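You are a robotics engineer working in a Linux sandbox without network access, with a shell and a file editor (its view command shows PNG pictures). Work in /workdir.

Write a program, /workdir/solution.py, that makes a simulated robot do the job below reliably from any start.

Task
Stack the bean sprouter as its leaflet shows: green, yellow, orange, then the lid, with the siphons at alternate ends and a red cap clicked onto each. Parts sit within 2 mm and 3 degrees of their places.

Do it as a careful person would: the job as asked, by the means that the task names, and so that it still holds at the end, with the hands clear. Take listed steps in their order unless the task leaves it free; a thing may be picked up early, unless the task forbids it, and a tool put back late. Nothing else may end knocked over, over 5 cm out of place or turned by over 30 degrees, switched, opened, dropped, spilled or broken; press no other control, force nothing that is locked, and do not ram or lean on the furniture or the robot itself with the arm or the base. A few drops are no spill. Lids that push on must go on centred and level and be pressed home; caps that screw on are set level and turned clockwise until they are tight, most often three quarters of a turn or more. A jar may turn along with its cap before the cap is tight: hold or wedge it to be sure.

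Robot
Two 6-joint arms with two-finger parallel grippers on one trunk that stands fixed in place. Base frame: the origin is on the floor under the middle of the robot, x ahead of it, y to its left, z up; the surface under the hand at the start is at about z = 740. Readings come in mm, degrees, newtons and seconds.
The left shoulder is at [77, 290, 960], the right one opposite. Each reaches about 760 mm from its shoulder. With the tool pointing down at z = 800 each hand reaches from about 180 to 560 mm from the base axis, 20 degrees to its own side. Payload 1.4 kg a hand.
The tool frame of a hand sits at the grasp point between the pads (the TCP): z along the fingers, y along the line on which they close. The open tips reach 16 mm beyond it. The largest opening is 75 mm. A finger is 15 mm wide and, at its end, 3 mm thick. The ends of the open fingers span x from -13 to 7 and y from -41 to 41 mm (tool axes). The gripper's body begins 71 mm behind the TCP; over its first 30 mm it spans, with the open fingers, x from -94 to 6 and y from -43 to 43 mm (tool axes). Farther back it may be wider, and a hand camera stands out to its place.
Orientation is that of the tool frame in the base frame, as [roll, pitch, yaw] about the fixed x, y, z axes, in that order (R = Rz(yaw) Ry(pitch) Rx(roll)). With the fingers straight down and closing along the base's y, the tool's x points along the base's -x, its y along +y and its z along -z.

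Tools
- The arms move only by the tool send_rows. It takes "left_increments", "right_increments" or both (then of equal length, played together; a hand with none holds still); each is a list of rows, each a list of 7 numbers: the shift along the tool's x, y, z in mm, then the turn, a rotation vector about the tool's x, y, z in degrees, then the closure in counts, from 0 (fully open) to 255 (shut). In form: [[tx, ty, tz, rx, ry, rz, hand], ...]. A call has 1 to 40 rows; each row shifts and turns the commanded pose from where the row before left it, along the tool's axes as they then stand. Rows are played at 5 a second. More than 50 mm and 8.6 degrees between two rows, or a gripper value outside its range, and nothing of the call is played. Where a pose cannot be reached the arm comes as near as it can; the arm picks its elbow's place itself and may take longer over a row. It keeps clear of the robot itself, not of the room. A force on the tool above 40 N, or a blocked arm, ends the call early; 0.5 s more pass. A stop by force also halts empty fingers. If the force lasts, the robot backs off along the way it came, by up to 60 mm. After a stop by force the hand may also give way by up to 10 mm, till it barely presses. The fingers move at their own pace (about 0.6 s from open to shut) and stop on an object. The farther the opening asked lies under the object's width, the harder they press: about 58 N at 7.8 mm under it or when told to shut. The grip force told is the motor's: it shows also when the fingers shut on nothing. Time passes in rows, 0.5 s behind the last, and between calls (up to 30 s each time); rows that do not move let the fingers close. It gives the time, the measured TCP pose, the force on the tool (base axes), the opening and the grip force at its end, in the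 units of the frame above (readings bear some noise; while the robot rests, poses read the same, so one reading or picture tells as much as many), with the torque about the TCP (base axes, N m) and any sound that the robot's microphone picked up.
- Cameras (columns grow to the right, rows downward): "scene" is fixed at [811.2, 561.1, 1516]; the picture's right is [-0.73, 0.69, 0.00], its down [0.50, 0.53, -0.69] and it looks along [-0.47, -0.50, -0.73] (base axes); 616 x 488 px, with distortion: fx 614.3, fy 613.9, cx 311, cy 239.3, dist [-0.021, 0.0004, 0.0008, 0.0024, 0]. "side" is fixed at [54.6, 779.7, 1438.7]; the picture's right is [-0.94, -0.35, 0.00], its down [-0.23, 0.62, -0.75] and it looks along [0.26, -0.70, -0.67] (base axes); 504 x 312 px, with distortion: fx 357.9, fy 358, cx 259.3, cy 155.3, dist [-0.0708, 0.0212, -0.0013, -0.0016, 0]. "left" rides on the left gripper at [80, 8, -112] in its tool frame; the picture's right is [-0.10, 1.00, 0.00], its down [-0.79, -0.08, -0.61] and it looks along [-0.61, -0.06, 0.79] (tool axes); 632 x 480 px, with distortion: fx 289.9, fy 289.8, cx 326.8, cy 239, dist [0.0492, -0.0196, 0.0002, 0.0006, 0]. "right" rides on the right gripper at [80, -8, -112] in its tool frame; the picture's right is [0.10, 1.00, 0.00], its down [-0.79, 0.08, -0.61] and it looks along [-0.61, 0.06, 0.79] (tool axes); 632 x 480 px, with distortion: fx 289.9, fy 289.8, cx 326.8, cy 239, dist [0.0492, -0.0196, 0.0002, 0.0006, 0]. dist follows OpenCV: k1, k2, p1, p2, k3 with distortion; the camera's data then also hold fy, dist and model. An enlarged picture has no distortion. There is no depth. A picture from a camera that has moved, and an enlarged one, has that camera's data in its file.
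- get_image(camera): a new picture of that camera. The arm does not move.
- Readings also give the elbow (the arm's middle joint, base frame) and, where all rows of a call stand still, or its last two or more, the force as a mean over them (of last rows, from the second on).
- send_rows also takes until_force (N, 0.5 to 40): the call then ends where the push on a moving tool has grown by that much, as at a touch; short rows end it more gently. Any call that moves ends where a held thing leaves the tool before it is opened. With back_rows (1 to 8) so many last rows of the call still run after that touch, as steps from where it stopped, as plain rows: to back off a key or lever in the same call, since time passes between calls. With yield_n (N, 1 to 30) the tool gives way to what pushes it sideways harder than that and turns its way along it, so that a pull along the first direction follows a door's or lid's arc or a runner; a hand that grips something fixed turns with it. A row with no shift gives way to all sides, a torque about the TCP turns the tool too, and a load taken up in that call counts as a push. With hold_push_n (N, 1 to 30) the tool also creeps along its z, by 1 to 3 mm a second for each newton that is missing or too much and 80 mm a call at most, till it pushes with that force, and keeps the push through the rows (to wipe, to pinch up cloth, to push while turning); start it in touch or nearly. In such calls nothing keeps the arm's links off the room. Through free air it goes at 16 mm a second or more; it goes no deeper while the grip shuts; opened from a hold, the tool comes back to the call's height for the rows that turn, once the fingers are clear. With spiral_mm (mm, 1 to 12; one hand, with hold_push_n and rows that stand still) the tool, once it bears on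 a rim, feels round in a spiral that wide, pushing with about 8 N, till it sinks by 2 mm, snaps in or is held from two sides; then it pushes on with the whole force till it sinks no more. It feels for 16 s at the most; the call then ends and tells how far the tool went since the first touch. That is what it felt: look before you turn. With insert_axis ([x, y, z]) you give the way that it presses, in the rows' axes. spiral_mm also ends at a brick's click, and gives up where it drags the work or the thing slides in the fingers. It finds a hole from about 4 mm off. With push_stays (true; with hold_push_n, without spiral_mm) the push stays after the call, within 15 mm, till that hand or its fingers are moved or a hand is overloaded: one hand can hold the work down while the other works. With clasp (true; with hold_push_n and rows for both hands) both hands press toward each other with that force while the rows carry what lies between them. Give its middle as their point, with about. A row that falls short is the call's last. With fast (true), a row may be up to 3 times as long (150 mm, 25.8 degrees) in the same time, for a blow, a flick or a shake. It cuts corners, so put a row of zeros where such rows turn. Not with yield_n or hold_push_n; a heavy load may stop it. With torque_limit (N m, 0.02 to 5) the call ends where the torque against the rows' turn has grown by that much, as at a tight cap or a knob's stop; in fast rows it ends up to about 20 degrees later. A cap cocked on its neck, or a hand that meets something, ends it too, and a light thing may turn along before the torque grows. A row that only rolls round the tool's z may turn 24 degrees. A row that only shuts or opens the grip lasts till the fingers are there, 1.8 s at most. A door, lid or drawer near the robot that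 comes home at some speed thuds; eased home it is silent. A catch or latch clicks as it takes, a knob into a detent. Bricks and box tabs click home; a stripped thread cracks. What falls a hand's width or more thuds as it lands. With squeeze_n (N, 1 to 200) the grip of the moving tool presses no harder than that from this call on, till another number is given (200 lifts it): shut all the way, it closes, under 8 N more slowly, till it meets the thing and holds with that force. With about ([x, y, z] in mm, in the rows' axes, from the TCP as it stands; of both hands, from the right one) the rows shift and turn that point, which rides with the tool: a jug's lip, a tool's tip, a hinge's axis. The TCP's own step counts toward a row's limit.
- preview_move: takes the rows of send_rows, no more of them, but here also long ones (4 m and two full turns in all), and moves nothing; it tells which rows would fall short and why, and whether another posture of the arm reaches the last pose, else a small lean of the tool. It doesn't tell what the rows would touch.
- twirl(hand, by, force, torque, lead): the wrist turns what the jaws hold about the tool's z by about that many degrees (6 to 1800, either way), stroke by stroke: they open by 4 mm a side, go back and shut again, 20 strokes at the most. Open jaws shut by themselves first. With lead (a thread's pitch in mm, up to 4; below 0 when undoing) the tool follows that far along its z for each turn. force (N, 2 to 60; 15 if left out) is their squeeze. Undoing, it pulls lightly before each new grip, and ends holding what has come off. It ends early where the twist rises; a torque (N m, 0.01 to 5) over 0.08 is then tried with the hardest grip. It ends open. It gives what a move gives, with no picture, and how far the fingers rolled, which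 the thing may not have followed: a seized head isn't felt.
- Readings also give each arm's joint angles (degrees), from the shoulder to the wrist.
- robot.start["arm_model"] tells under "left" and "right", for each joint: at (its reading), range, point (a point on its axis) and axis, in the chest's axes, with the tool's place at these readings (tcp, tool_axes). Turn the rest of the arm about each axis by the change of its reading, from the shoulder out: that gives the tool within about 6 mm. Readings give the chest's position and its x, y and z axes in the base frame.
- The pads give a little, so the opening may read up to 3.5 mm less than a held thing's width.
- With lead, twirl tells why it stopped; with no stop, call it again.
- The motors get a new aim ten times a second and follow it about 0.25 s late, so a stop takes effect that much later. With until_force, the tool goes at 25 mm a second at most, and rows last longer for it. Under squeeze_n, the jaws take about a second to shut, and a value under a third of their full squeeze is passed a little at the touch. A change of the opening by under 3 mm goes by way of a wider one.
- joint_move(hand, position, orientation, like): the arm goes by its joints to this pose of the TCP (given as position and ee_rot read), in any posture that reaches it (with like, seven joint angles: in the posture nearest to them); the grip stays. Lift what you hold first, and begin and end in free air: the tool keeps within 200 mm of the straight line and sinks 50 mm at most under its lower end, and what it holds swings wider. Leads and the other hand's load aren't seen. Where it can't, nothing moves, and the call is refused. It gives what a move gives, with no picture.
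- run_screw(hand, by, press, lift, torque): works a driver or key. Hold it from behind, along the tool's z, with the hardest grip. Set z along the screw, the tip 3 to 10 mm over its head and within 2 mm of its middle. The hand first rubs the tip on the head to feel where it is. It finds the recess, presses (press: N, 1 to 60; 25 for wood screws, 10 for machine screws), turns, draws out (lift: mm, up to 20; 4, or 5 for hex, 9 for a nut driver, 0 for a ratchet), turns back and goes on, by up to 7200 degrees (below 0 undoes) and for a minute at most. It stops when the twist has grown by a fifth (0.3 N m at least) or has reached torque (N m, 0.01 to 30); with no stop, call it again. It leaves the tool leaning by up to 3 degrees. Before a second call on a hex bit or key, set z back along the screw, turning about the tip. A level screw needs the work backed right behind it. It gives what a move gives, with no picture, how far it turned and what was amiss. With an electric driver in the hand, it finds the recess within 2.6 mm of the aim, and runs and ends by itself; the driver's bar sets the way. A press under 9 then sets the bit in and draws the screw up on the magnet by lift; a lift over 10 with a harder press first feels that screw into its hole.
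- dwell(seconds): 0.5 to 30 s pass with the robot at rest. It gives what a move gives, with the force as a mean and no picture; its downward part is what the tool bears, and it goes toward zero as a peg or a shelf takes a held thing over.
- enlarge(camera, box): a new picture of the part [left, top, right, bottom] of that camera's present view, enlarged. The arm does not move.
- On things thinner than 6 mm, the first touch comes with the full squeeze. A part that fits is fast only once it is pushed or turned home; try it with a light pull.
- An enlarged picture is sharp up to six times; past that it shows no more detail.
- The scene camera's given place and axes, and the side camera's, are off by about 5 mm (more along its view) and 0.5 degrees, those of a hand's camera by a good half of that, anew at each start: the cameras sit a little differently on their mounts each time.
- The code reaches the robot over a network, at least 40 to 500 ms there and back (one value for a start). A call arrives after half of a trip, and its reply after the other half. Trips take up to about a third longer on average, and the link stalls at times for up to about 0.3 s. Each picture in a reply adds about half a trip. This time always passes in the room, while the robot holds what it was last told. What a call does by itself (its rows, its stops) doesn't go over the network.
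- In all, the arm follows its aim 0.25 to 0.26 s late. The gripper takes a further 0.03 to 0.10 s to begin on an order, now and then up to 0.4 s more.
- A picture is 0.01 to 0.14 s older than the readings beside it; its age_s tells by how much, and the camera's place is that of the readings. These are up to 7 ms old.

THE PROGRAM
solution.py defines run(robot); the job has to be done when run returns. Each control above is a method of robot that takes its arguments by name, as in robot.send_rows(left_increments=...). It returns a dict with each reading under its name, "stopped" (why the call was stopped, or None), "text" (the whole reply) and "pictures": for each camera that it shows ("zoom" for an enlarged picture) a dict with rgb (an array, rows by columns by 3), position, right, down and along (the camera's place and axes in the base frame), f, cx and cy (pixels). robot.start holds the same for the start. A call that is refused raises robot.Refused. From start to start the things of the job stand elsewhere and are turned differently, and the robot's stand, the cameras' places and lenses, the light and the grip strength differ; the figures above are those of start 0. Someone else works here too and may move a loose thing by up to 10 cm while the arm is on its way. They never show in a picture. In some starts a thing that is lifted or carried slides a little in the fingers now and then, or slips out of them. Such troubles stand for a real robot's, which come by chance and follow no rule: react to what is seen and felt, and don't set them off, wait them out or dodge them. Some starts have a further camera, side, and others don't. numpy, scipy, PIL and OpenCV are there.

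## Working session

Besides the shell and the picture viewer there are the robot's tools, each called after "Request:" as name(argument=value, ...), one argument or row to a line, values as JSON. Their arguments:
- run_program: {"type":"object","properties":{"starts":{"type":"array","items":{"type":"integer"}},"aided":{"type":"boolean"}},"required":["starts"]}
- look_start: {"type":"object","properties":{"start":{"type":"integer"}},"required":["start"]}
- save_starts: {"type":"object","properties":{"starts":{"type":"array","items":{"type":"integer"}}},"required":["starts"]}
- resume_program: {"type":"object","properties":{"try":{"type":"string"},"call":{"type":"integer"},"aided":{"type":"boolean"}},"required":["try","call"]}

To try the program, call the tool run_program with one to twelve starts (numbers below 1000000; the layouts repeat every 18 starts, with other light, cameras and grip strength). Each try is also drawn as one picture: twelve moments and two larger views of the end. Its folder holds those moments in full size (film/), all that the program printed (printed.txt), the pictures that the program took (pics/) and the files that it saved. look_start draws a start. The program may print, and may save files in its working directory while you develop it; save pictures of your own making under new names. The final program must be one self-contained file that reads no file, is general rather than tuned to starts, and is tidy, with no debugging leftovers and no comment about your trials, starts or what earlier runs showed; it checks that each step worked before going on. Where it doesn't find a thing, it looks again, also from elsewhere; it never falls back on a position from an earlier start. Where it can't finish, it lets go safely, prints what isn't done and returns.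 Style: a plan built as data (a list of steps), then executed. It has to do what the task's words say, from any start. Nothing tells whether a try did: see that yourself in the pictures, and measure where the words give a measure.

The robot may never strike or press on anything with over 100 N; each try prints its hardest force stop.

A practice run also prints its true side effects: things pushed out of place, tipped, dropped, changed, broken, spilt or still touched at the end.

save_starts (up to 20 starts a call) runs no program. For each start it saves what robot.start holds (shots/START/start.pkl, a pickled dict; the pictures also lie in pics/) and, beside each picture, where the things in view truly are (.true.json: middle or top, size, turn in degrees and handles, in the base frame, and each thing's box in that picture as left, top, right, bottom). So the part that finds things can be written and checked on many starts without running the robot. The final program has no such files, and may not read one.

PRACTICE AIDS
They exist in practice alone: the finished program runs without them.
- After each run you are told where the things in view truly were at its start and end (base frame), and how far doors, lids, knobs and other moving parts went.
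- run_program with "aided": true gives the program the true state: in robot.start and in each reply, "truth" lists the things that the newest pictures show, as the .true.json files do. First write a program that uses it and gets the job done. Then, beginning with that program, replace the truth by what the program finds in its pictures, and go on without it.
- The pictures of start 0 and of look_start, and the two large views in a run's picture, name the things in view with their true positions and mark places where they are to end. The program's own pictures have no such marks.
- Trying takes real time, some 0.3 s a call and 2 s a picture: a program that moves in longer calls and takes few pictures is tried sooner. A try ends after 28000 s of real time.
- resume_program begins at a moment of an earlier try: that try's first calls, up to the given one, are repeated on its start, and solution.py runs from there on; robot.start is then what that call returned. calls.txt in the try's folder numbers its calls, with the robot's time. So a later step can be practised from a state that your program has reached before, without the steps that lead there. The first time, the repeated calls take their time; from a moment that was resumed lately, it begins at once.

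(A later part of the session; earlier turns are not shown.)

Request:
run_program(
  starts=[169,170,171,172,173,174,175,176,177,178,179,180],
)

```text
start 169: the program ran to its end; ended at 748 s after 647 calls; force stops 0; side effects: none; picture: runs/053_start169/film.png
truly, at the start (base frame, mm): sprouter drip dish middle [504.0, -66.0, 763.0], turned -14.0 degrees; green seed tray middle [375.0, 230.0, 762.0], turned -95.0 degrees; yellow seed tray middle [580.0, -237.0, 762.0], turned -9.0 degrees; orange seed tray middle [535.0, 211.0, 762.0], turned -88.0 degrees; sprouter lid middle [353.0, -317.0, 756.0], turned 91.0 degrees; siphon cap middle [336.0, 70.0, 750.0], turned -157.0 degrees; siphon cap middle [340.0, 24.0, 750.0], turned -123.0 degrees; siphon cap middle [358.0, -150.0, 750.0], turned 54.0 degrees; cone disc middle [364.0, -475.0, 771.0], turned -90.0 degrees; cone disc middle [454.0, -475.0, 771.0], turned -90.0 degrees; cone disc middle [364.0, -570.0, 771.0], turned -90.0 degrees; red sealing ring middle [554.0, -470.0, 761.0], turned -90.0 degrees; cone disc middle [454.0, -570.0, 771.0], turned -90.0 degrees; drying board middle [464.0, -570.0, 760.0], turned -90.0 degrees; drum hood middle [554.0, -570.0, 777.0], turned -90.0 degrees; cone disc middle [364.0, -665.0, 771.0], turned -90.0 degrees
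truly, at the end (base frame, mm): sprouter drip dish middle [504.0, -66.0, 763.0], turned -14.0 degrees; green seed tray middle [505.0, -66.0, 800.0], turned 166.0 degrees; yellow seed tray middle [504.0, -66.0, 836.0], turned -15.0 degrees; orange seed tray middle [504.0, -66.0, 872.0], turned 165.0 degrees; sprouter lid middle [503.0, -66.0, 902.0], turned 165.0 degrees; siphon cap middle [463.0, -55.0, 873.0], turned 130.0 degrees; siphon cap middle [545.0, -76.0, 837.0], turned -137.0 degrees; siphon cap middle [464.0, -56.0, 801.0], turned 9.0 degrees; sprouter leaflet middle [777.0, 44.0, 873.0], turned -89.0 degrees
green on dish: 0.6 mm and 0.2 degrees off
cap on green: clicked
yellow on green: 0.6 mm and 0.1 degrees off
cap on yellow: clicked
orange on yellow: 0.1 mm and 0.2 degrees off
cap on orange: clicked
lid on orange: 0.1 mm and 0.0 degrees off
The sprouter is stacked.

start 170: the program ran to its end; ended at 702 s after 614 calls; force stops 0; side effects: none; picture: runs/053_start170/film.png
truly, at the start (base frame, mm): sprouter drip dish middle [449.0, 173.0, 763.0], turned -104.0 degrees; green seed tray middle [214.0, 423.0, 762.0], turned 79.0 degrees; yellow seed tray middle [435.0, -130.0, 762.0], turned -147.0 degrees; orange seed tray middle [414.0, 382.0, 762.0], turned 32.0 degrees; sprouter lid middle [230.0, -25.0, 756.0], turned 100.0 degrees; siphon cap middle [238.0, 224.0, 750.0], turned -39.0 degrees; siphon cap middle [233.0, 124.0, 750.0], turned 172.0 degrees; siphon cap middle [227.0, 179.0, 750.0], turned -49.0 degrees; sprouter leaflet middle [648.0, 178.0, 873.0], turned -89.0 degrees; cone disc middle [304.0, -325.0, 771.0], turned -90.0 degrees; cone disc middle [214.0, -325.0, 771.0], turned -90.0 degrees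; red sealing ring middle [404.0, -320.0, 761.0], turned -90.0 degrees; cone disc middle [304.0, -420.0, 771.0], turned -90.0 degrees
truly, at the end (base frame, mm): sprouter drip dish middle [449.0, 173.0, 763.0], turned -104.0 degrees; green seed tray middle [449.0, 173.0, 800.0], turned 76.0 degrees; yellow seed tray middle [448.0, 173.0, 836.0], turned -104.0 degrees; orange seed tray middle [449.0, 173.0, 872.0], turned 76.0 degrees; sprouter lid middle [450.0, 174.0, 902.0], turned -104.0 degrees; siphon cap middle [459.0, 214.0, 873.0], turned 10.0 degrees; sprouter leaflet middle [648.0, 178.0, 873.0], turned -89.0 degrees; cone disc middle [304.0, -325.0, 771.0], turned -90.0 degrees; red sealing ring middle [404.0, -320.0, 761.0], turned -90.0 degrees; cone disc middle [214.0, -325.0, 771.0], turned -90.0 degrees
green on dish: 0.9 mm and 0.2 degrees off
cap on green: clicked
yellow on green: 0.6 mm and 0.1 degrees off
cap on yellow: clicked
orange on yellow: 0.6 mm and 0.0 degrees off
cap onto orange: cap 1 not seen where expected
cap on orange: clicked
lid on orange: 1.3 mm and 0.2 degrees off
The sprouter is stacked.

start 171: the program ran to its end; ended at 628 s after 519 calls; force stops 0; side effects: none; picture: runs/053_start171/film.png
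truly, at the start (base frame, mm): sprouter drip dish middle [410.0, 157.0, 763.0], turned -43.0 degrees; green seed tray middle [325.0, 363.0, 762.0], turned 102.0 degrees; yellow seed tray middle [448.0, -45.0, 762.0], turned -95.0 degrees; orange seed tray middle [495.0, 403.0, 762.0], turned 89.0 degrees; sprouter lid middle [300.0, -81.0, 756.0], turned 96.0 degrees; siphon cap middle [209.0, 350.0, 750.0], turned 172.0 degrees; siphon cap middle [281.0, 218.0, 750.0], turned 142.0 degrees; siphon cap middle [240.0, 151.0, 750.0], turned 91.0 degrees; cone disc middle [264.0, -275.0, 771.0], turned -90.0 degrees; cone disc middle [354.0, -275.0, 771.0], turned -90.0 degrees; red sealing ring middle [454.0, -270.0, 761.0], turned -90.0 degrees; sprouter leaflet middle [687.0, 169.0, 873.0], turned -91.0 degrees; cone disc middle [264.0, -370.0, 771.0], turned -90.0 degrees; cone disc middle [354.0, -370.0, 771.0], turned -90.0 degrees; drying board middle [364.0, -370.0, 760.0], turned -90.0 degrees; drum hood middle [454.0, -370.0, 777.0], turned -90.0 degrees
truly, at the end (base frame, mm): sprouter drip dish middle [410.0, 157.0, 763.0], turned -43.0 degrees; green seed tray middle [410.0, 157.0, 800.0], turned 136.0 degrees; yellow seed tray middle [410.0, 157.0, 836.0], turned -44.0 degrees; orange seed tray middle [410.0, 158.0, 872.0], turned 136.0 degrees; sprouter lid middle [410.0, 157.0, 902.0], turned 136.0 degrees; siphon cap middle [380.0, 187.0, 873.0], turned -7.0 degrees; siphon cap middle [380.0, 186.0, 801.0], turned 68.0 degrees; siphon cap middle [440.0, 128.0, 837.0], turned -131.0 degrees; cone disc middle [354.0, -275.0, 771.0], turned -90.0 degrees; red sealing ring middle [454.0, -270.0, 761.0], turned -90.0 degrees; cone disc middle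 [264.0, -275.0, 771.0], turned -90.0 degrees; sprouter leaflet middle [687.0, 169.0, 873.0], turned -91.0 degrees; drum hood middle [454.0, -370.0, 777.0], turned -90.0 degrees; cone disc middle [354.0, -370.0, 771.0], turned -90.0 degrees; drying board middle [364.0, -370.0, 760.0], turned -90.0 degrees; cone disc middle [264.0, -370.0, 771.0], turned -90.0 degrees
green on dish: 0.4 mm and 0.3 degrees off
cap on green: clicked
yellow onto green: row 1 steps farther than a row can; nothing moved
yellow on green: 0.8 mm and 0.1 degrees off
cap on yellow: clicked
orange onto yellow: orange has moved
orange on yellow: 0.2 mm and 0.1 degrees off
cap on orange: clicked
lid on orange: 0.6 mm and 0.2 degrees off
The sprouter is stacked.

start 172: the program ran to its end; ended at 493 s after 500 calls; force stops 0; side effects: none; picture: runs/053_start172/film.png
truly, at the start (base frame, mm): sprouter drip dish middle [427.0, 63.0, 763.0], turned 180.0 degrees; green seed tray middle [334.0, 262.0, 762.0], turned 79.0 degrees; yellow seed tray middle [525.0, -178.0, 762.0], turned -71.0 degrees; orange seed tray middle [529.0, 297.0, 762.0], turned -156.0 degrees; sprouter lid middle [327.0, -147.0, 756.0], turned -66.0 degrees; siphon cap middle [453.0, 156.0, 750.0], turned -48.0 degrees; siphon cap middle [313.0, 33.0, 750.0], turned -14.0 degrees; siphon cap middle [256.0, -1.0, 750.0], turned 45.0 degrees; cone disc middle [314.0, -375.0, 771.0], turned -90.0 degrees; cone disc middle [404.0, -375.0, 771.0], turned -90.0 degrees; red sealing ring middle [504.0, -370.0, 761.0], turned -90.0 degrees; cone disc middle [314.0, -470.0, 771.0], turned -90.0 degrees; cone disc middle [404.0, -470.0, 771.0], turned -90.0 degrees; drying board middle [414.0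, -470.0, 760.0], turned -90.0 degrees
truly, at the end (base frame, mm): sprouter drip dish middle [427.0, 63.0, 763.0], turned 180.0 degrees; green seed tray middle [427.0, 64.0, 800.0], turned 180.0 degrees; yellow seed tray middle [427.0, 64.0, 836.0], turned 0.0 degrees; orange seed tray middle [427.0, 63.0, 872.0], turned 180.0 degrees; sprouter lid middle [427.0, 63.0, 902.0], turned 0.0 degrees; siphon cap middle [385.0, 64.0, 801.0], turned -78.0 degrees; siphon cap middle [469.0, 63.0, 837.0], turned -15.0 degrees; siphon cap middle [385.0, 64.0, 873.0], turned -165.0 degrees; sprouter leaflet middle [761.0, 72.0, 873.0], turned -83.0 degrees
green on dish: 0.7 mm and 0.1 degrees off
cap on green: clicked
yellow on green: 0.7 mm and 0.0 degrees off
cap on yellow: clicked
orange on yellow: 0.3 mm and 0.0 degrees off
cap on orange: clicked
lid onto orange: lid not seen where expected
lid on orange: 0.7 mm and 0.1 degrees off
The sprouter is stacked.

start 173: the program ran to its end; ended at 531 s after 546 calls; force stops 0; side effects: none; picture: runs/053_start173/film.png
truly, at the start (base frame, mm): sprouter drip dish middle [549.0, 211.0, 763.0], turned 63.0 degrees; green seed tray middle [419.0, 474.0, 762.0], turned 15.0 degrees; yellow seed tray middle [614.0, -81.0, 762.0], turned -161.0 degrees; orange seed tray middle [661.0, 430.0, 762.0], turned -179.0 degrees; sprouter lid middle [423.0, -85.0, 756.0], turned -118.0 degrees; siphon cap middle [395.0, 242.0, 750.0], turned 94.0 degrees; siphon cap middle [469.0, 69.0, 750.0], turned -60.0 degrees; siphon cap middle [430.0, 164.0, 750.0], turned -159.0 degrees; cone disc middle [414.0, -275.0, 771.0], turned -90.0 degrees; cone disc middle [504.0, -275.0, 771.0], turned -90.0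 degrees; cone disc middle [414.0, -370.0, 771.0], turned -90.0 degrees; cone disc middle [504.0, -370.0, 771.0], turned -90.0 degrees; red sealing ring middle [604.0, -270.0, 761.0], turned -90.0 degrees
truly, at the end (base frame, mm): sprouter drip dish middle [549.0, 211.0, 763.0], turned 63.0 degrees; green seed tray middle [549.0, 212.0, 800.0], turned 63.0 degrees; yellow seed tray middle [549.0, 212.0, 836.0], turned -117.0 degrees; orange seed tray middle [548.0, 212.0, 872.0], turned 63.0 degrees; sprouter lid middle [548.0, 211.0, 902.0], turned -117.0 degrees; siphon cap middle [567.0, 249.0, 873.0], turned 112.0 degrees; siphon cap middle [530.0, 175.0, 837.0], turned 154.0 degrees; siphon cap middle [568.0, 249.0, 801.0], turned -155.0 degrees; sprouter leaflet middle [826.0, 116.0, 873.0], turned -92.0 degrees
green on dish: 0.6 mm and 0.0 degrees off
cap on green: clicked
yellow on green: 0.7 mm and 0.1 degrees off
cap on yellow: clicked
orange on yellow: 1.0 mm and 0.2 degrees off
cap on orange: clicked
lid on orange: 0.4 mm and 0.3 degrees off
The sprouter is stacked.

start 174: the program ran to its end; ended at 617 s after 456 calls; force stops 0; side effects: none; picture: runs/053_start174/film.png
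truly, at the start (base frame, mm): sprouter drip dish middle [515.0, 235.0, 763.0], turned -93.0 degrees; green seed tray middle [323.0, 369.0, 762.0], turned 48.0 degrees; yellow seed tray middle [535.0, -12.0, 762.0], turned 83.0 degrees; orange seed tray middle [515.0, 413.0, 762.0], turned 98.0 degrees; sprouter lid middle [350.0, -135.0, 756.0], turned 117.0 degrees; siphon cap middle [417.0, 247.0, 750.0], turned -96.0 degrees; siphon cap middle [529.0, 128.0, 750.0], turned -67.0 degrees; siphon cap middle [286.0, 122.0, 750.0], turned 157.0 degrees; cone disc middle [314.0, -325.0, 771.0], turned -90.0 degrees; cone disc middle [404.0, -325.0, 771.0], turned -90.0 degrees; red sealing ring middle [504.0, -320.0, 761.0], turned -90.0 degrees; cone disc middle [314.0, -420.0, 771.0], turned -90.0 degrees; cone disc middle [404.0, -420.0, 771.0], turned -90.0 degrees; drying board middle [414.0, -420.0, 760.0], turned -90.0 degrees; drum hood middle [504.0, -420.0, 777.0], turned -90.0 degrees
truly, at the end (base frame, mm): sprouter drip dish middle [515.0, 235.0, 763.0], turned -93.0 degrees; green seed tray middle [514.0, 235.0, 800.0], turned -93.0 degrees; yellow seed tray middle [515.0, 235.0, 836.0], turned 87.0 degrees; orange seed tray middle [514.0, 235.0, 872.0], turned -93.0 degrees; sprouter lid middle [515.0, 235.0, 902.0], turned 87.0 degrees; siphon cap middle [517.0, 277.0, 837.0], turned -68.0 degrees; siphon cap middle [512.0, 193.0, 801.0], turned 110.0 degrees; siphon cap middle [512.0, 193.0, 873.0], turned 19.0 degrees; sprouter leaflet middle [748.0, 178.0, 873.0], turned -83.0 degrees
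green on dish: 0.6 mm and 0.0 degrees off
cap on green: clicked
yellow on green: 0.5 mm and 0.1 degrees off
cap on yellow: clicked
orange on yellow: 0.8 mm and 0.0 degrees off
cap on orange: clicked
lid on orange: 0.7 mm and 0.3 degrees off
The sprouter is stacked.

start 175: the program ran to its end; ended at 443 s after 534 calls; force stops 0; side effects: none; picture: runs/053_start175/film.png
truly, at the start (base frame, mm): sprouter drip dish middle [424.0, 198.0, 763.0], turned 3.0 degrees; green seed tray middle [313.0, 397.0, 762.0], turned -68.0 degrees; yellow seed tray middle [563.0, 27.0, 762.0], turned -92.0 degrees; orange seed tray middle [533.0, 368.0, 762.0], turned 11.0 degrees; sprouter lid middle [366.0, -116.0, 756.0], turned -174.0 degrees; siphon cap middle [373.0, 94.0, 750.0], turned -35.0 degrees; siphon cap middle [273.0, 196.0, 750.0], turned -123.0 degrees; siphon cap middle [430.0, 46.0, 750.0], turned 149.0 degrees; cone disc middle [314.0, -275.0, 771.0], turned -90.0 degrees; cone disc middle [404.0, -275.0, 771.0], turned -90.0 degrees; cone disc middle [314.0, -370.0, 771.0], turned -90.0 degrees; red sealing ring middle [504.0, -270.0, 761.0], turned -90.0 degrees; cone disc middle [404.0, -370.0, 771.0], turned -90.0 degrees; drying board middle [414.0, -370.0, 760.0], turned -90.0 degrees; drum hood middle [504.0, -370.0, 777.0], turned -90.0 degrees
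truly, at the end (base frame, mm): sprouter drip dish middle [424.0, 198.0, 763.0], turned 3.0 degrees; green seed tray middle [424.0, 198.0, 800.0], turned 3.0 degrees; yellow seed tray middle [424.0, 198.0, 836.0], turned -176.0 degrees; orange seed tray middle [424.0, 198.0, 872.0], turned 4.0 degrees; sprouter lid middle [424.0, 197.0, 902.0], turned -176.0 degrees; siphon cap middle [466.0, 200.0, 801.0], turned -105.0 degrees; siphon cap middle [382.0, 195.0, 837.0], turned -15.0 degrees; siphon cap middle [465.0, 200.0, 873.0], turned 134.0 degrees; cone disc middle [314.0, -275.0, 771.0], turned -90.0 degrees; sprouter leaflet middle [744.0, 203.0, 873.0], turned -88.0 degrees; red sealing ring middle [504.0, -270.0, 761.0], turned -90.0 degrees
green on dish: 0.2 mm and 0.1 degrees off
cap on green: clicked
yellow on green: 0.2 mm and 0.1 degrees off
cap on yellow: clicked
orange on yellow: 0.8 mm and 0.0 degrees off
cap onto orange: cap 3 not seen where expected
cap on orange: clicked
lid on orange: 0.6 mm and 0.0 degrees off
The sprouter is stacked.

start 176: the program ran to its end; ended at 525 s after 493 calls; force stops 0; side effects: none; picture: runs/053_start176/film.png
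truly, at the start (base frame, mm): sprouter drip dish middle [443.0, 119.0, 763.0], turned -87.0 degrees; green seed tray middle [304.0, 316.0, 762.0], turned -90.0 degrees; yellow seed tray middle [528.0, -79.0, 762.0], turned -116.0 degrees; orange seed tray middle [492.0, 330.0, 762.0], turned -86.0 degrees; sprouter lid middle [356.0, -91.0, 756.0], turned -85.0 degrees; siphon cap middle [311.0, 134.0, 750.0], turned -7.0 degrees; siphon cap middle [292.0, 57.0, 750.0], turned -94.0 degrees; siphon cap middle [256.0, -20.0, 750.0], turned -49.0 degrees; cone disc middle [314.0, -325.0, 771.0], turned -90.0 degrees; cone disc middle [404.0, -325.0, 771.0], turned -90.0 degrees; red sealing ring middle [504.0, -320.0, 761.0], turned -90.0 degrees; cone disc middle [314.0, -420.0, 771.0], turned -90.0 degrees; cone disc middle [404.0, -420.0, 771.0], turned -90.0 degrees; drying board middle [414.0, -420.0, 760.0], turned -90.0 degrees; drum hood middle [504.0, -420.0, 777.0], turned -90.0 degrees
truly, at the end (base frame, mm): sprouter drip dish middle [443.0, 119.0, 763.0], turned -87.0 degrees; green seed tray middle [444.0, 119.0, 800.0], turned 92.0 degrees; yellow seed tray middle [443.0, 118.0, 836.0], turned -88.0 degrees; orange seed tray middle [443.0, 119.0, 872.0], turned 92.0 degrees; sprouter lid middle [443.0, 119.0, 902.0], turned -87.0 degrees; siphon cap middle [442.0, 161.0, 801.0], turned 85.0 degrees; siphon cap middle [441.0, 161.0, 873.0], turned -147.0 degrees; siphon cap middle [445.0, 76.0, 837.0], turned 122.0 degrees; sprouter leaflet middle [751.0, 188.0, 873.0], turned -83.0 degrees; cone disc middle [314.0, -325.0, 771.0], turned -90.0 degrees; cone disc middle [404.0, -325.0, 771.0], turned -90.0 degrees
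green on dish: 0.2 mm and 0.3 degrees off
cap on green: clicked
yellow on green: 0.3 mm and 0.0 degrees off
cap on yellow: clicked
orange onto yellow: orange not seen where expected
orange on yellow: 0.7 mm and 0.1 degrees off
cap on orange: clicked
lid on orange: 0.6 mm and 0.2 degrees off
The sprouter is stacked.

start 177: the program ran to its end; ended at 528 s after 549 calls; force stops 0; side effects: none; picture: runs/053_start177/film.png
truly, at the start (base frame, mm): sprouter drip dish middle [452.0, 57.0, 763.0], turned 1.0 degrees; green seed tray middle [307.0, 257.0, 762.0], turned -97.0 degrees; yellow seed tray middle [512.0, -161.0, 762.0], turned -120.0 degrees; orange seed tray middle [472.0, 302.0, 762.0], turned 108.0 degrees; sprouter lid middle [314.0, -252.0, 756.0], turned 81.0 degrees; siphon cap middle [307.0, 27.0, 750.0], turned -160.0 degrees; siphon cap middle [289.0, 87.0, 750.0], turned -160.0 degrees; siphon cap middle [333.0, -42.0, 750.0], turned -3.0 degrees; cone disc middle [264.0, -425.0, 771.0], turned -90.0 degrees; cone disc middle [354.0, -425.0, 771.0], turned -90.0 degrees; red sealing ring middle [454.0, -420.0, 761.0], turned -90.0 degrees; sprouter leaflet middle [716.0, 72.0, 873.0], turned -91.0 degrees; cone disc middle [264.0, -520.0, 771.0], turned -90.0 degrees; cone disc middle [354.0, -520.0, 771.0], turned -90.0 degrees; drying board middle [364.0, -520.0, 760.0], turned -90.0 degrees; drum hood middle [454.0, -520.0, 777.0], turned -90.0 degrees
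truly, at the end (base frame, mm): sprouter drip dish middle [452.0, 57.0, 763.0], turned 1.0 degrees; green seed tray middle [451.0, 57.0, 800.0], turned 2.0 degrees; yellow seed tray middle [452.0, 58.0, 836.0], turned -179.0 degrees; orange seed tray middle [452.0, 58.0, 872.0], turned 1.0 degrees; sprouter lid middle [452.0, 57.0, 902.0], turned 1.0 degrees; siphon cap middle [410.0, 57.0, 837.0], turned -9.0 degrees; siphon cap middle [494.0, 58.0, 873.0], turned -115.0 degrees; siphon cap middle [493.0, 59.0, 801.0], turned -91.0 degrees; sprouter leaflet middle [716.0, 72.0, 873.0], turned -91.0 degrees
green on dish: 0.4 mm and 0.3 degrees off
cap on green: clicked
yellow on green: 0.4 mm and 0.1 degrees off
cap on yellow: clicked
orange on yellow: 0.4 mm and 0.0 degrees off
cap on orange: clicked
lid on orange: 0.6 mm and 0.1 degrees off
The sprouter is stacked.

start 178: the program ran to its end; ended at 498 s after 497 calls; force stops 0; side effects: none; picture: runs/053_start178/film.png
truly, at the start (base frame, mm): sprouter drip dish middle [385.0, 158.0, 763.0], turned -2.0 degrees; green seed tray middle [251.0, 314.0, 762.0], turned -87.0 degrees; yellow seed tray middle [459.0, -17.0, 762.0], turned 99.0 degrees; orange seed tray middle [507.0, 369.0, 762.0], turned 91.0 degrees; sprouter lid middle [258.0, -40.0, 756.0], turned -86.0 degrees; siphon cap middle [276.0, 99.0, 750.0], turned -22.0 degrees; siphon cap middle [207.0, 120.0, 750.0], turned -8.0 degrees; siphon cap middle [282.0, 180.0, 750.0], turned -170.0 degrees; cone disc middle [264.0, -325.0, 771.0], turned -90.0 degrees; cone disc middle [354.0, -325.0, 771.0], turned -90.0 degrees; red sealing ring middle [454.0, -320.0, 761.0], turned -90.0 degrees; sprouter leaflet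 middle [659.0, 38.0, 873.0], turned -93.0 degrees; cone disc middle [264.0, -420.0, 771.0], turned -90.0 degrees; cone disc middle [354.0, -420.0, 771.0], turned -90.0 degrees
truly, at the end (base frame, mm): sprouter drip dish middle [385.0, 158.0, 763.0], turned -2.0 degrees; green seed tray middle [384.0, 158.0, 800.0], turned -2.0 degrees; yellow seed tray middle [385.0, 158.0, 836.0], turned 178.0 degrees; orange seed tray middle [385.0, 158.0, 872.0], turned -2.0 degrees; sprouter lid middle [385.0, 158.0, 902.0], turned -2.0 degrees; siphon cap middle [426.0, 157.0, 801.0], turned -23.0 degrees; siphon cap middle [427.0, 157.0, 873.0], turned -54.0 degrees; siphon cap middle [343.0, 159.0, 837.0], turned -171.0 degrees; sprouter leaflet middle [659.0, 38.0, 873.0], turned -93.0 degrees; cone disc middle [354.0, -325.0, 771.0], turned -90.0 degrees; cone disc middle [264.0, -325.0, 771.0], turned -90.0 degrees; red sealing ring middle [454.0, -320.0, 761.0], turned -90.0 degrees
green on dish: 0.4 mm and 0.1 degrees off
cap on green: clicked
yellow on green: 0.8 mm and 0.1 degrees off
cap on yellow: clicked
orange onto yellow: orange has left the fingers
orange on yellow: 0.6 mm and 0.1 degrees off
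cap on orange: clicked
lid on orange: 0.1 mm and 0.2 degrees off
The sprouter is stacked.

start 179: the program ran to its end; ended at 635 s after 575 calls; force stops 0; side effects: none; picture: runs/053_start179/film.png
truly, at the start (base frame, mm): sprouter drip dish middle [384.0, -4.0, 763.0], turned -63.0 degrees; green seed tray middle [289.0, 234.0, 762.0], turned 14.0 degrees; yellow seed tray middle [479.0, -204.0, 762.0], turned -90.0 degrees; orange seed tray middle [465.0, 296.0, 762.0], turned -101.0 degrees; sprouter lid middle [319.0, -210.0, 756.0], turned 116.0 degrees; siphon cap middle [253.0, 107.0, 750.0], turned -93.0 degrees; siphon cap middle [195.0, 48.0, 750.0], turned 104.0 degrees; siphon cap middle [205.0, -5.0, 750.0], turned 34.0 degrees; cone disc middle [354.0, -425.0, 771.0], turned -90.0 degrees; cone disc middle [264.0, -425.0, 771.0], turned -90.0 degrees; red sealing ring middle [454.0, -420.0, 761.0], turned -90.0 degrees; cone disc middle [354.0, -520.0, 771.0], turned -90.0 degrees; drum hood middle [454.0, -520.0, 777.0], turned -90.0 degrees; cone disc middle [264.0, -520.0, 771.0], turned -90.0 degrees; drying board middle [364.0, -520.0, 760.0], turned -90.0 degrees; white parting disc middle [354.0, -615.0, 781.0], turned -90.0 degrees
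truly, at the end (base frame, mm): sprouter drip dish middle [384.0, -4.0, 763.0], turned -63.0 degrees; green seed tray middle [384.0, -4.0, 800.0], turned -63.0 degrees; yellow seed tray middle [384.0, -3.0, 836.0], turned 117.0 degrees; orange seed tray middle [384.0, -4.0, 872.0], turned -63.0 degrees; sprouter lid middle [383.0, -4.0, 902.0], turned 117.0 degrees; siphon cap middle [403.0, -41.0, 801.0], turned -82.0 degrees; siphon cap middle [365.0, 34.0, 837.0], turned 10.0 degrees; siphon cap middle [403.0, -41.0, 873.0], turned 149.0 degrees; sprouter leaflet middle [678.0, 9.0, 873.0], turned -91.0 degrees; cone disc middle [354.0, -425.0, 771.0], turned -90.0 degrees; red sealing ring middle [454.0, -420.0, 761.0], turned -90.0 degrees; cone disc middle [264.0, -425.0, 771.0], turned -90.0 degrees
green onto dish: green has left the fingers
green onto dish: green not seen where expected
green on dish: 0.3 mm and 0.1 degrees off
cap on green: clicked
yellow on green: 0.1 mm and 0.3 degrees off
cap on yellow: clicked
orange on yellow: 0.7 mm and 0.1 degrees off
cap on orange: clicked
lid on orange: 0.4 mm and 0.1 degrees off
The sprouter is stacked.

start 180: the program ran to its end; ended at 606 s after 492 calls; force stops 0; side effects: none; picture: runs/053_start180/film.png
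truly, at the start (base frame, mm): sprouter drip dish middle [411.0, 46.0, 763.0], turned 89.0 degrees; green seed tray middle [313.0, 353.0, 762.0], turned 70.0 degrees; yellow seed tray middle [489.0, -167.0, 762.0], turned 112.0 degrees; orange seed tray middle [542.0, 311.0, 762.0], turned -121.0 degrees; sprouter lid middle [301.0, -152.0, 756.0], turned 134.0 degrees; siphon cap middle [316.0, 200.0, 750.0], turned -49.0 degrees; siphon cap middle [266.0, 156.0, 750.0], turned 11.0 degrees; siphon cap middle [253.0, 108.0, 750.0], turned 77.0 degrees; cone disc middle [354.0, -375.0, 771.0], turned -90.0 degrees; cone disc middle [264.0, -375.0, 771.0], turned -90.0 degrees; red sealing ring middle [454.0, -370.0, 761.0], turned -90.0 degrees; cone disc middle [354.0, -470.0, 771.0], turned -90.0 degrees; cone disc middle [264.0, -470.0, 771.0], turned -90.0 degrees; sprouter leaflet middle [690.0, -30.0, 873.0], turned -91.0 degrees; drying board middle [364.0, -470.0, 760.0], turned -90.0 degrees; drum hood middle [454.0, -470.0, 777.0], turned -90.0 degrees
truly, at the end (base frame, mm): sprouter drip dish middle [411.0, 46.0, 763.0], turned 89.0 degrees; green seed tray middle [411.0, 46.0, 800.0], turned -91.0 degrees; yellow seed tray middle [412.0, 46.0, 836.0], turned 89.0 degrees; orange seed tray middle [412.0, 46.0, 872.0], turned -91.0 degrees; sprouter lid middle [411.0, 46.0, 902.0], turned 89.0 degrees; siphon cap middle [411.0, 4.0, 801.0], turned 10.0 degrees; siphon cap middle [412.0, 88.0, 837.0], turned -34.0 degrees; siphon cap middle [411.0, 4.0, 873.0], turned -103.0 degrees; sprouter leaflet middle [690.0, -30.0, 873.0], turned -91.0 degrees; cone disc middle [354.0, -375.0, 771.0], turned -90.0 degrees; cone disc middle [264.0, -375.0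, 771.0], turned -90.0 degrees; red sealing ring middle [454.0, -370.0, 761.0], turned -90.0 degrees
green on dish: 0.6 mm and 0.1 degrees off
cap on green: clicked
yellow on green: 0.9 mm and 0.1 degrees off
cap on yellow: clicked
orange on yellow: 0.3 mm and 0.0 degrees off
cap on orange: clicked
lid on orange: 0.6 mm and 0.1 degrees off
The sprouter is stacked.
```

Request:
run_program(
  starts=[181,182,183,184,185,186],
)

```text
start 181: the program ran to its end; ended at 491 s after 463 calls; force stops 0; side effects: none; picture: runs/054_start181/film.png
truly, at the start (base frame, mm): sprouter drip dish middle [476.0, -39.0, 763.0], turned -167.0 degrees; green seed tray middle [293.0, 165.0, 762.0], turned -97.0 degrees; yellow seed tray middle [440.0, -337.0, 762.0], turned 178.0 degrees; orange seed tray middle [485.0, 204.0, 762.0], turned 108.0 degrees; sprouter lid middle [307.0, -167.0, 756.0], turned -95.0 degrees; siphon cap middle [235.0, 60.0, 750.0], turned -2.0 degrees; siphon cap middle [248.0, -13.0, 750.0], turned 37.0 degrees; siphon cap middle [323.0, 7.0, 750.0], turned -93.0 degrees; cone disc middle [354.0, -475.0, 771.0], turned -90.0 degrees; cone disc middle [264.0, -475.0, 771.0], turned -90.0 degrees; red sealing ring middle [454.0, -470.0, 761.0], turned -90.0 degrees; cone disc middle [354.0, -570.0, 771.0], turned -90.0 degrees; cone disc middle [264.0, -570.0, 771.0], turned -90.0 degrees; drying board middle [364.0, -570.0, 760.0], turned -90.0 degrees; drum hood middle [454.0, -570.0, 777.0], turned -90.0 degrees; white parting disc middle [354.0, -665.0, 781.0], turned -90.0 degrees
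truly, at the end (base frame, mm): sprouter drip dish middle [476.0, -39.0, 763.0], turned -167.0 degrees; green seed tray middle [477.0, -39.0, 800.0], turned -167.0 degrees; yellow seed tray middle [477.0, -38.0, 836.0], turned 13.0 degrees; orange seed tray middle [477.0, -38.0, 872.0], turned -167.0 degrees; sprouter lid middle [477.0, -39.0, 902.0], turned -167.0 degrees; siphon cap middle [518.0, -28.0, 837.0], turned -65.0 degrees; siphon cap middle [436.0, -48.0, 873.0], turned -26.0 degrees; siphon cap middle [436.0, -48.0, 801.0], turned 174.0 degrees; sprouter leaflet middle [695.0, -36.0, 873.0], turned -96.0 degrees
green onto dish: green not seen where expected
green on dish: 0.5 mm and 0.0 degrees off
cap on green: clicked
yellow on green: 0.2 mm and 0.2 degrees off
cap on yellow: clicked
orange on yellow: 0.3 mm and 0.2 degrees off
cap on orange: clicked
lid on orange: 0.7 mm and 0.0 degrees off
The sprouter is stacked.

start 182: the program ran to its end; ended at 494 s after 497 calls; force stops 0; side effects: none; picture: runs/054_start182/film.png
truly, at the start (base frame, mm): sprouter drip dish middle [550.0, 111.0, 763.0], turned 176.0 degrees; green seed tray middle [401.0, 333.0, 762.0], turned 97.0 degrees; yellow seed tray middle [622.0, -164.0, 762.0], turned -5.0 degrees; orange seed tray middle [565.0, 273.0, 762.0], turned 82.0 degrees; sprouter lid middle [446.0, -177.0, 756.0], turned -91.0 degrees; siphon cap middle [434.0, 47.0, 750.0], turned 173.0 degrees; siphon cap middle [351.0, 177.0, 750.0], turned 21.0 degrees; siphon cap middle [462.0, -6.0, 750.0], turned -63.0 degrees; cone disc middle [364.0, -375.0, 771.0], turned -90.0 degrees; cone disc middle [454.0, -375.0, 771.0], turned -90.0 degrees; cone disc middle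 [364.0, -470.0, 771.0], turned -90.0 degrees; red sealing ring middle [554.0, -370.0, 761.0], turned -90.0 degrees; cone disc middle [454.0, -470.0, 771.0], turned -90.0 degrees; drying board middle [464.0, -470.0, 760.0], turned -90.0 degrees
truly, at the end (base frame, mm): sprouter drip dish middle [550.0, 111.0, 763.0], turned 176.0 degrees; green seed tray middle [550.0, 111.0, 800.0], turned 176.0 degrees; yellow seed tray middle [551.0, 111.0, 836.0], turned -4.0 degrees; orange seed tray middle [550.0, 111.0, 872.0], turned 176.0 degrees; sprouter lid middle [550.0, 112.0, 902.0], turned -4.0 degrees; siphon cap middle [509.0, 114.0, 801.0], turned -12.0 degrees; siphon cap middle [508.0, 114.0, 873.0], turned 31.0 degrees; siphon cap middle [593.0, 108.0, 837.0], turned -52.0 degrees; sprouter leaflet middle [805.0, 164.0, 873.0], turned -78.0 degrees; cone disc middle [454.0, -375.0, 771.0], turned -90.0 degrees; cone disc middle [364.0, -375.0, 771.0], turned -90.0 degrees; red sealing ring middle [554.0, -370.0, 761.0], turned -90.0 degrees
green on dish: 0.3 mm and 0.2 degrees off
cap on green: clicked
yellow on green: 0.5 mm and 0.0 degrees off
cap on yellow: clicked
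orange on yellow: 0.3 mm and 0.1 degrees off
cap on orange: clicked
lid on orange: 0.9 mm and 0.1 degrees off
The sprouter is stacked.

start 183: the program ran to its end; ended at 769 s after 964 calls; force stops 0; side effects: none; picture: runs/054_start183/film.png
truly, at the start (base frame, mm): sprouter drip dish middle [431.0, 76.0, 763.0], turned 92.0 degrees; green seed tray middle [273.0, 393.0, 762.0], turned 43.0 degrees; yellow seed tray middle [443.0, -117.0, 762.0], turned 73.0 degrees; orange seed tray middle [520.0, 419.0, 762.0], turned -157.0 degrees; sprouter lid middle [296.0, -115.0, 756.0], turned -89.0 degrees; siphon cap middle [272.0, 204.0, 750.0], turned 0.0 degrees; siphon cap middle [241.0, 164.0, 750.0], turned -29.0 degrees; siphon cap middle [304.0, 18.0, 750.0], turned 106.0 degrees; cone disc middle [354.0, -325.0, 771.0], turned -90.0 degrees; cone disc middle [264.0, -325.0, 771.0], turned -90.0 degrees; red sealing ring middle [454.0, -320.0, 761.0], turned -90.0 degrees; cone disc middle [354.0, -420.0, 771.0], turned -90.0 degrees; drying board middle [364.0, -420.0, 760.0], turned -90.0 degrees; drum hood middle [454.0, -420.0, 777.0], turned -90.0 degrees; sprouter leaflet middle [671.0, 80.0, 873.0], turned -85.0 degrees
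truly, at the end (base frame, mm): sprouter drip dish middle [434.0, 75.0, 763.0], turned 90.0 degrees; green seed tray middle [434.0, 74.0, 800.0], turned -90.0 degrees; yellow seed tray middle [392.0, 246.0, 762.0], turned -119.0 degrees; orange seed tray middle [520.0, 419.0, 762.0], turned -157.0 degrees; sprouter lid middle [296.0, -115.0, 756.0], turned -89.0 degrees; siphon cap middle [413.0, 288.0, 762.0], turned 59.0 degrees; siphon cap middle [332.0, 154.0, 750.0], turned 35.0 degrees; siphon cap middle [434.0, 32.0, 801.0], turned -119.0 degrees; sprouter leaflet middle [671.0, 80.0, 873.0], turned -85.0 degrees; red sealing ring middle [454.0, -320.0, 761.0], turned -90.0 degrees; cone disc middle [354.0, -325.0, 771.0], turned -90.0 degrees
green on dish: 0.5 mm and 0.0 degrees off
cap on green: clicked
yellow on green: 0.4 mm and 0.0 degrees off
cap onto yellow: cap 1 has left the fingers
Giving up: too many attempts
Not done: cap onto yellow
Not done: orange onto yellow
Not done: cap onto orange
Not done: lid onto orange

start 184: the program ran to its end; ended at 485 s after 455 calls; force stops 0; side effects: none; picture: runs/054_start184/film.png
truly, at the start (base frame, mm): sprouter drip dish middle [474.0, 78.0, 763.0], turned 57.0 degrees; green seed tray middle [337.0, 329.0, 762.0], turned -48.0 degrees; yellow seed tray middle [492.0, -116.0, 762.0], turned -93.0 degrees; orange seed tray middle [522.0, 328.0, 762.0], turned 93.0 degrees; sprouter lid middle [333.0, -172.0, 756.0], turned -109.0 degrees; siphon cap middle [263.0, 93.0, 750.0], turned 89.0 degrees; siphon cap middle [306.0, 41.0, 750.0], turned 48.0 degrees; siphon cap middle [310.0, 167.0, 750.0], turned 114.0 degrees; cone disc middle [314.0, -375.0, 771.0],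 turned -90.0 degrees; cone disc middle [404.0, -375.0, 771.0], turned -90.0 degrees; red sealing ring middle [504.0, -370.0, 761.0], turned -90.0 degrees; cone disc middle [314.0, -470.0, 771.0], turned -90.0 degrees; cone disc middle [404.0, -470.0, 771.0], turned -90.0 degrees; drying board middle [414.0, -470.0, 760.0], turned -90.0 degrees; drum hood middle [504.0, -470.0, 777.0], turned -90.0 degrees; white parting disc middle [404.0, -565.0, 781.0], turned -90.0 degrees
truly, at the end (base frame, mm): sprouter drip dish middle [474.0, 78.0, 763.0], turned 58.0 degrees; green seed tray middle [473.0, 79.0, 800.0], turned 57.0 degrees; yellow seed tray middle [473.0, 78.0, 836.0], turned -122.0 degrees; orange seed tray middle [473.0, 78.0, 872.0], turned 57.0 degrees; sprouter lid middle [473.0, 78.0, 902.0], turned -123.0 degrees; siphon cap middle [496.0, 113.0, 873.0], turned 119.0 degrees; siphon cap middle [496.0, 114.0, 801.0], turned 15.0 degrees; siphon cap middle [451.0, 43.0, 837.0], turned 141.0 degrees; sprouter leaflet middle [718.0, 130.0, 873.0], turned -96.0 degrees
green on dish: 0.4 mm and 0.0 degrees off
cap on green: clicked
yellow on green: 0.2 mm and 0.1 degrees off
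cap on yellow: clicked
orange on yellow: 0.3 mm and 0.2 degrees off
cap on orange: clicked
lid on orange: 0.6 mm and 0.2 degrees off
The sprouter is stacked.

start 185: the program ran to its end; ended at 595 s after 479 calls; force stops 0; side effects: none; picture: runs/054_start185/film.png
truly, at the start (base frame, mm): sprouter drip dish middle [455.0, 159.0, 763.0], turned 113.0 degrees; green seed tray middle [262.0, 373.0, 762.0], turned -100.0 degrees; yellow seed tray middle [488.0, -62.0, 762.0], turned 106.0 degrees; orange seed tray middle [471.0, 413.0, 762.0], turned -140.0 degrees; sprouter lid middle [282.0, -13.0, 756.0], turned 70.0 degrees; siphon cap middle [348.0, 219.0, 750.0], turned 166.0 degrees; siphon cap middle [246.0, 223.0, 750.0], turned -88.0 degrees; siphon cap middle [282.0, 111.0, 750.0], turned 22.0 degrees; cone disc middle [354.0, -275.0, 771.0], turned -90.0 degrees; cone disc middle [264.0, -275.0, 771.0], turned -90.0 degrees; red sealing ring middle [454.0, -270.0, 761.0], turned -90.0 degrees; cone disc middle [354.0, -370.0, 771.0], turned -90.0 degrees; cone disc middle [264.0, -370.0, 771.0], turned -90.0 degrees; drying board middle [364.0, -370.0, 760.0], turned -90.0 degrees; drum hood middle [454.0, -370.0, 777.0], turned -90.0 degrees; sprouter leaflet middle [683.0, 240.0, 873.0], turned -91.0 degrees
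truly, at the end (base frame, mm): sprouter drip dish middle [455.0, 159.0, 763.0], turned 113.0 degrees; green seed tray middle [455.0, 159.0, 800.0], turned -67.0 degrees; yellow seed tray middle [455.0, 159.0, 836.0], turned 113.0 degrees; orange seed tray middle [454.0, 159.0, 872.0], turned -67.0 degrees; sprouter lid middle [455.0, 159.0, 902.0], turned 113.0 degrees; siphon cap middle [472.0, 121.0, 801.0], turned 145.0 degrees; siphon cap middle [438.0, 197.0, 837.0], turned -123.0 degrees; siphon cap middle [471.0, 121.0, 873.0], turned -133.0 degrees; sprouter leaflet middle [683.0, 240.0, 873.0], turned -91.0 degrees; cone disc middle [354.0, -275.0, 771.0], turned -90.0 degrees; red sealing ring middle [454.0, -270.0, 761.0], turned -90.0 degrees; cone disc middle [264.0, -275.0, 771.0], turned -90.0 degrees; drum hood middle [454.0, -370.0, 777.0], turned -90.0 degrees; cone disc middle [354.0, -370.0, 771.0], turned -90.0 degrees
green on dish: 0.5 mm and 0.1 degrees off
cap on green: clicked
yellow on green: 0.7 mm and 0.0 degrees off
cap on yellow: clicked
orange on yellow: 0.8 mm and 0.1 degrees off
cap on orange: clicked
lid on orange: 0.2 mm and 0.2 degrees off
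The sprouter is stacked.

start 186: the program ran to its end; ended at 782 s after 815 calls; force stops 0; side effects: none; picture: runs/054_start186/film.png
truly, at the start (base frame, mm): sprouter drip dish middle [533.0, 99.0, 763.0], turned -159.0 degrees; green seed tray middle [382.0, 299.0, 762.0], turned 79.0 degrees; yellow seed tray middle [572.0, -232.0, 762.0], turned 26.0 degrees; orange seed tray middle [608.0, 293.0, 762.0], turned -17.0 degrees; sprouter lid middle [383.0, -233.0, 756.0], turned 82.0 degrees; siphon cap middle [416.0, 16.0, 750.0], turned -111.0 degrees; siphon cap middle [459.0, -65.0, 750.0], turned 95.0 degrees; siphon cap middle [506.0, -59.0, 750.0], turned -46.0 degrees; cone disc middle [364.0, -425.0, 771.0], turned -90.0 degrees; cone disc middle [454.0, -425.0, 771.0], turned -90.0 degrees; red sealing ring middle [554.0, -420.0, 761.0], turned -90.0 degrees; cone disc middle [364.0, -520.0, 771.0], turned -90.0 degrees; cone disc middle [454.0, -520.0, 771.0], turned -90.0 degrees; drying board middle [464.0, -520.0, 760.0], turned -90.0 degrees; drum hood middle [554.0, -520.0, 777.0], turned -90.0 degrees
truly, at the end (base frame, mm): sprouter drip dish middle [533.0, 99.0, 763.0], turned -159.0 degrees; green seed tray middle [534.0, 100.0, 800.0], turned -159.0 degrees; yellow seed tray middle [534.0, 100.0, 836.0], turned 21.0 degrees; orange seed tray middle [534.0, 100.0, 872.0], turned -159.0 degrees; sprouter lid middle [533.0, 100.0, 902.0], turned -159.0 degrees; siphon cap middle [495.0, 85.0, 801.0], turned 75.0 degrees; siphon cap middle [494.0, 85.0, 873.0], turned 131.0 degrees; siphon cap middle [573.0, 115.0, 837.0], turned -25.0 degrees; sprouter leaflet middle [775.0, -13.0, 873.0], turned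 -89.0 degrees; cone disc middle [454.0, -425.0, 771.0], turned -90.0 degrees; red sealing ring middle [554.0, -420.0, 761.0], turned -90.0 degrees; cone disc middle [364.0, -425.0, 771.0], turned -90.0 degrees
green on dish: 0.1 mm and 0.0 degrees off
cap on green: clicked
yellow on green: 0.6 mm and 0.0 degrees off
cap on yellow: clicked
orange on yellow: 0.6 mm and 0.0 degrees off
cap on orange: clicked
lid on orange: 0.5 mm and 0.1 degrees off
The sprouter is stacked.
```

View /workdir/runs/053_start179/film.png

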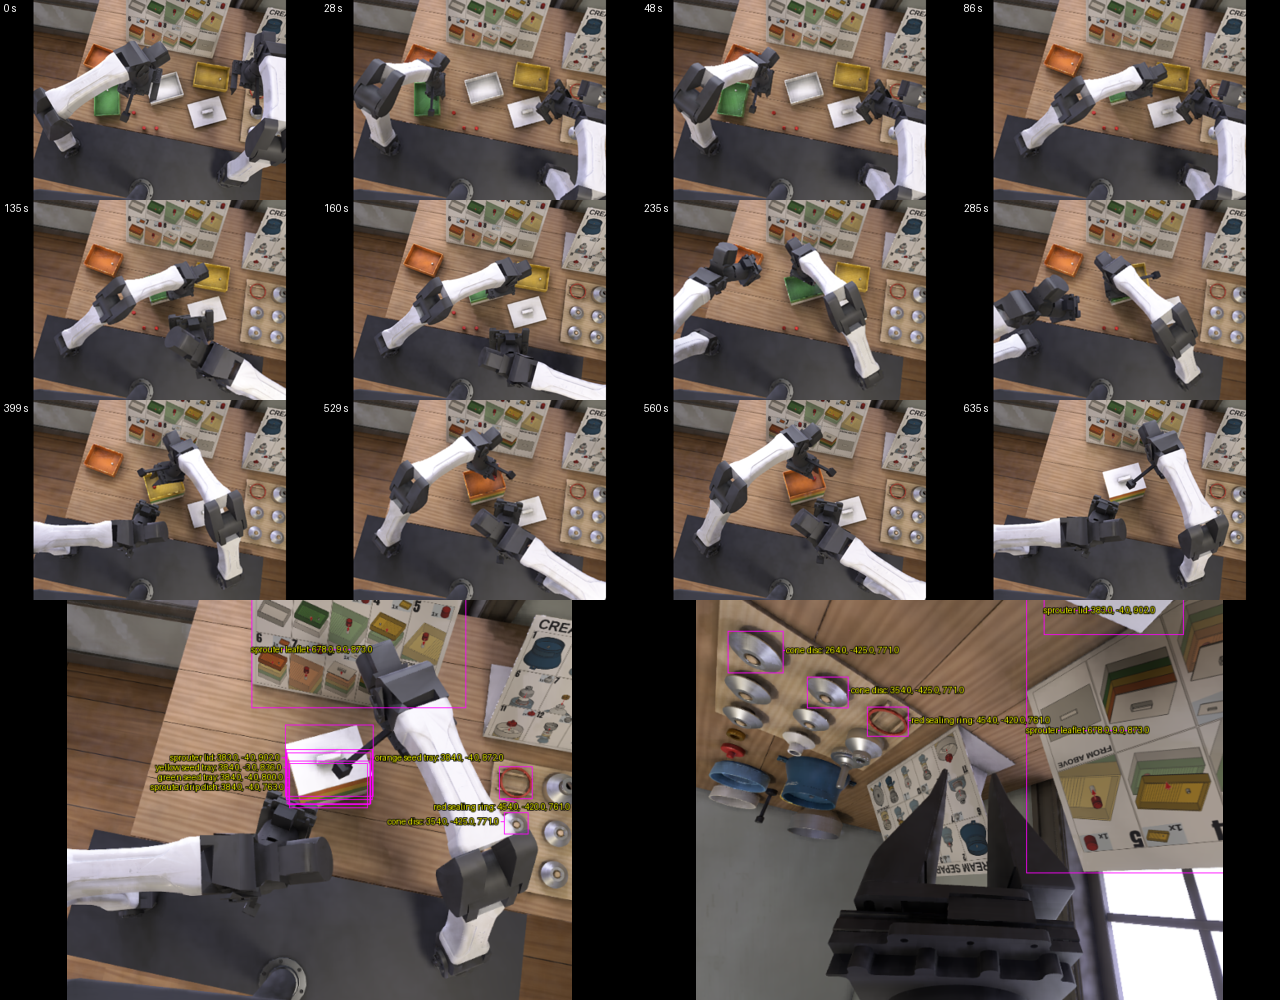

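View /workdir/runs/054_start183/film.png

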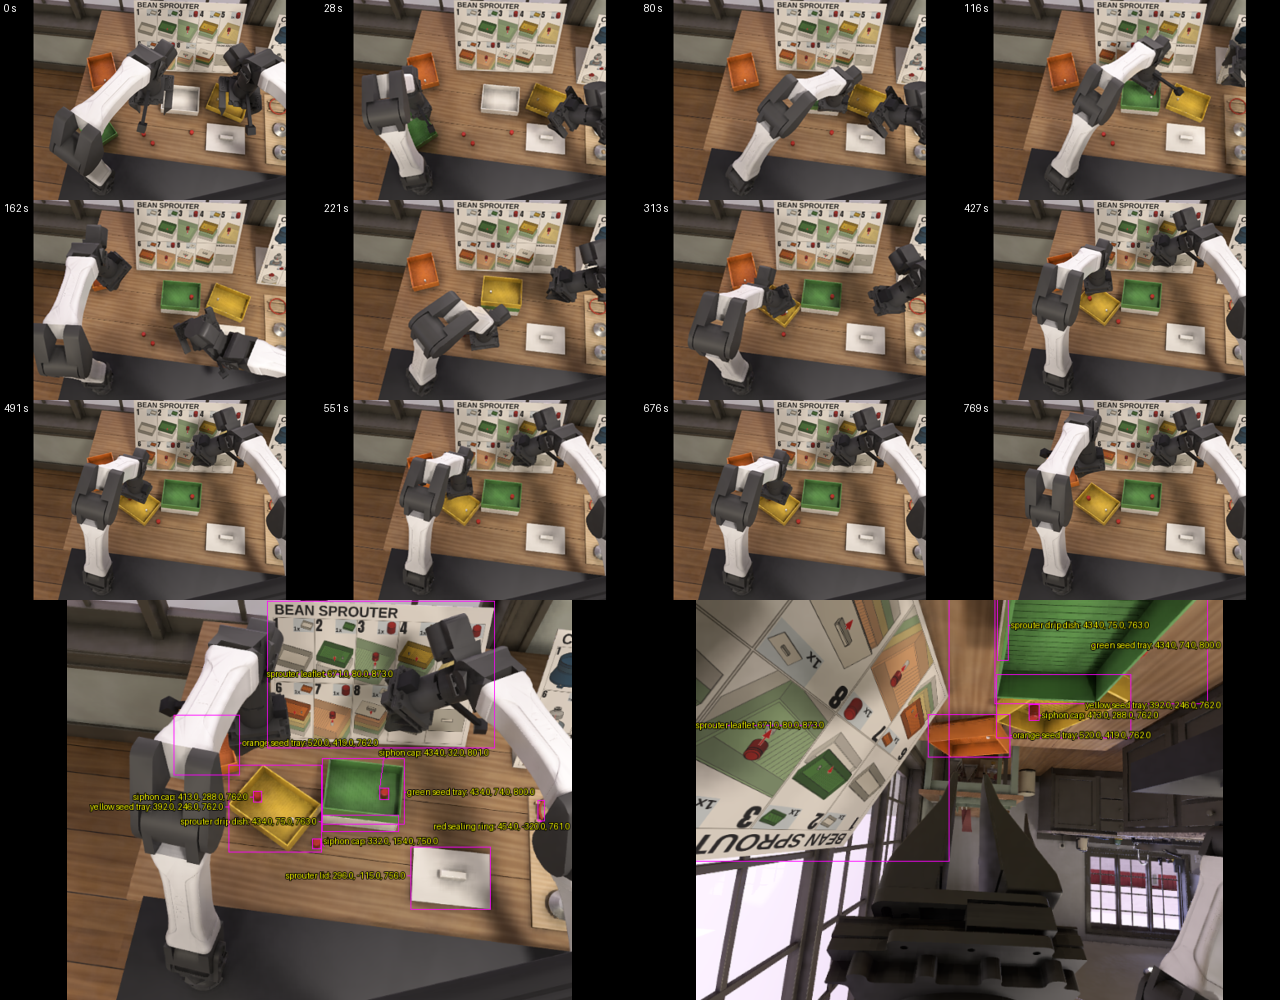

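```bash
cd /workdir/runs/054_start183; ls; ls film; awk '{printf "%s:%s:%s ",$1,$2,substr($4,1,1)}' calls.txt | tr ' ' '\n' | grep ":s$" | awk -F: 'NR%6==0{printf "%s@%d ",$1,$2}'; cat pics/300_*.json | head -c 600
```

```text
calls.txt
film
film.png
pics
printed.txt
solution.py
00_0s.png
01_28s.png
02_80s.png
03_116s.png
04_162s.png
05_221s.png
06_313s.png
07_427s.png
08_491s.png
09_551s.png
10_676s.png
11_769s.png
33@30 51@56 69@76 98@102 121@131 135@146 158@176 175@195 203@218 225@239 248@258 262@283 289@313 301@325 314@345 332@363 353@384 375@403 406@422 437@443 477@467 509@486 543@507 583@531 603@550 641@572 662@588 694@605 720@622 768@650 801@669 827@687 874@713 907@731 932@747 964@768 {"position": [3.4, 92.5, 1758.5], "right": [0.1207, -0.9927, 0.0], "down": [-0.9112, -0.1108, -0.3967], "along": [0.3938, 0.0479, -0.9179], "f": 3856.0, "cx": 556.1, "cy": 21.5, "age_s": 0.035}
```

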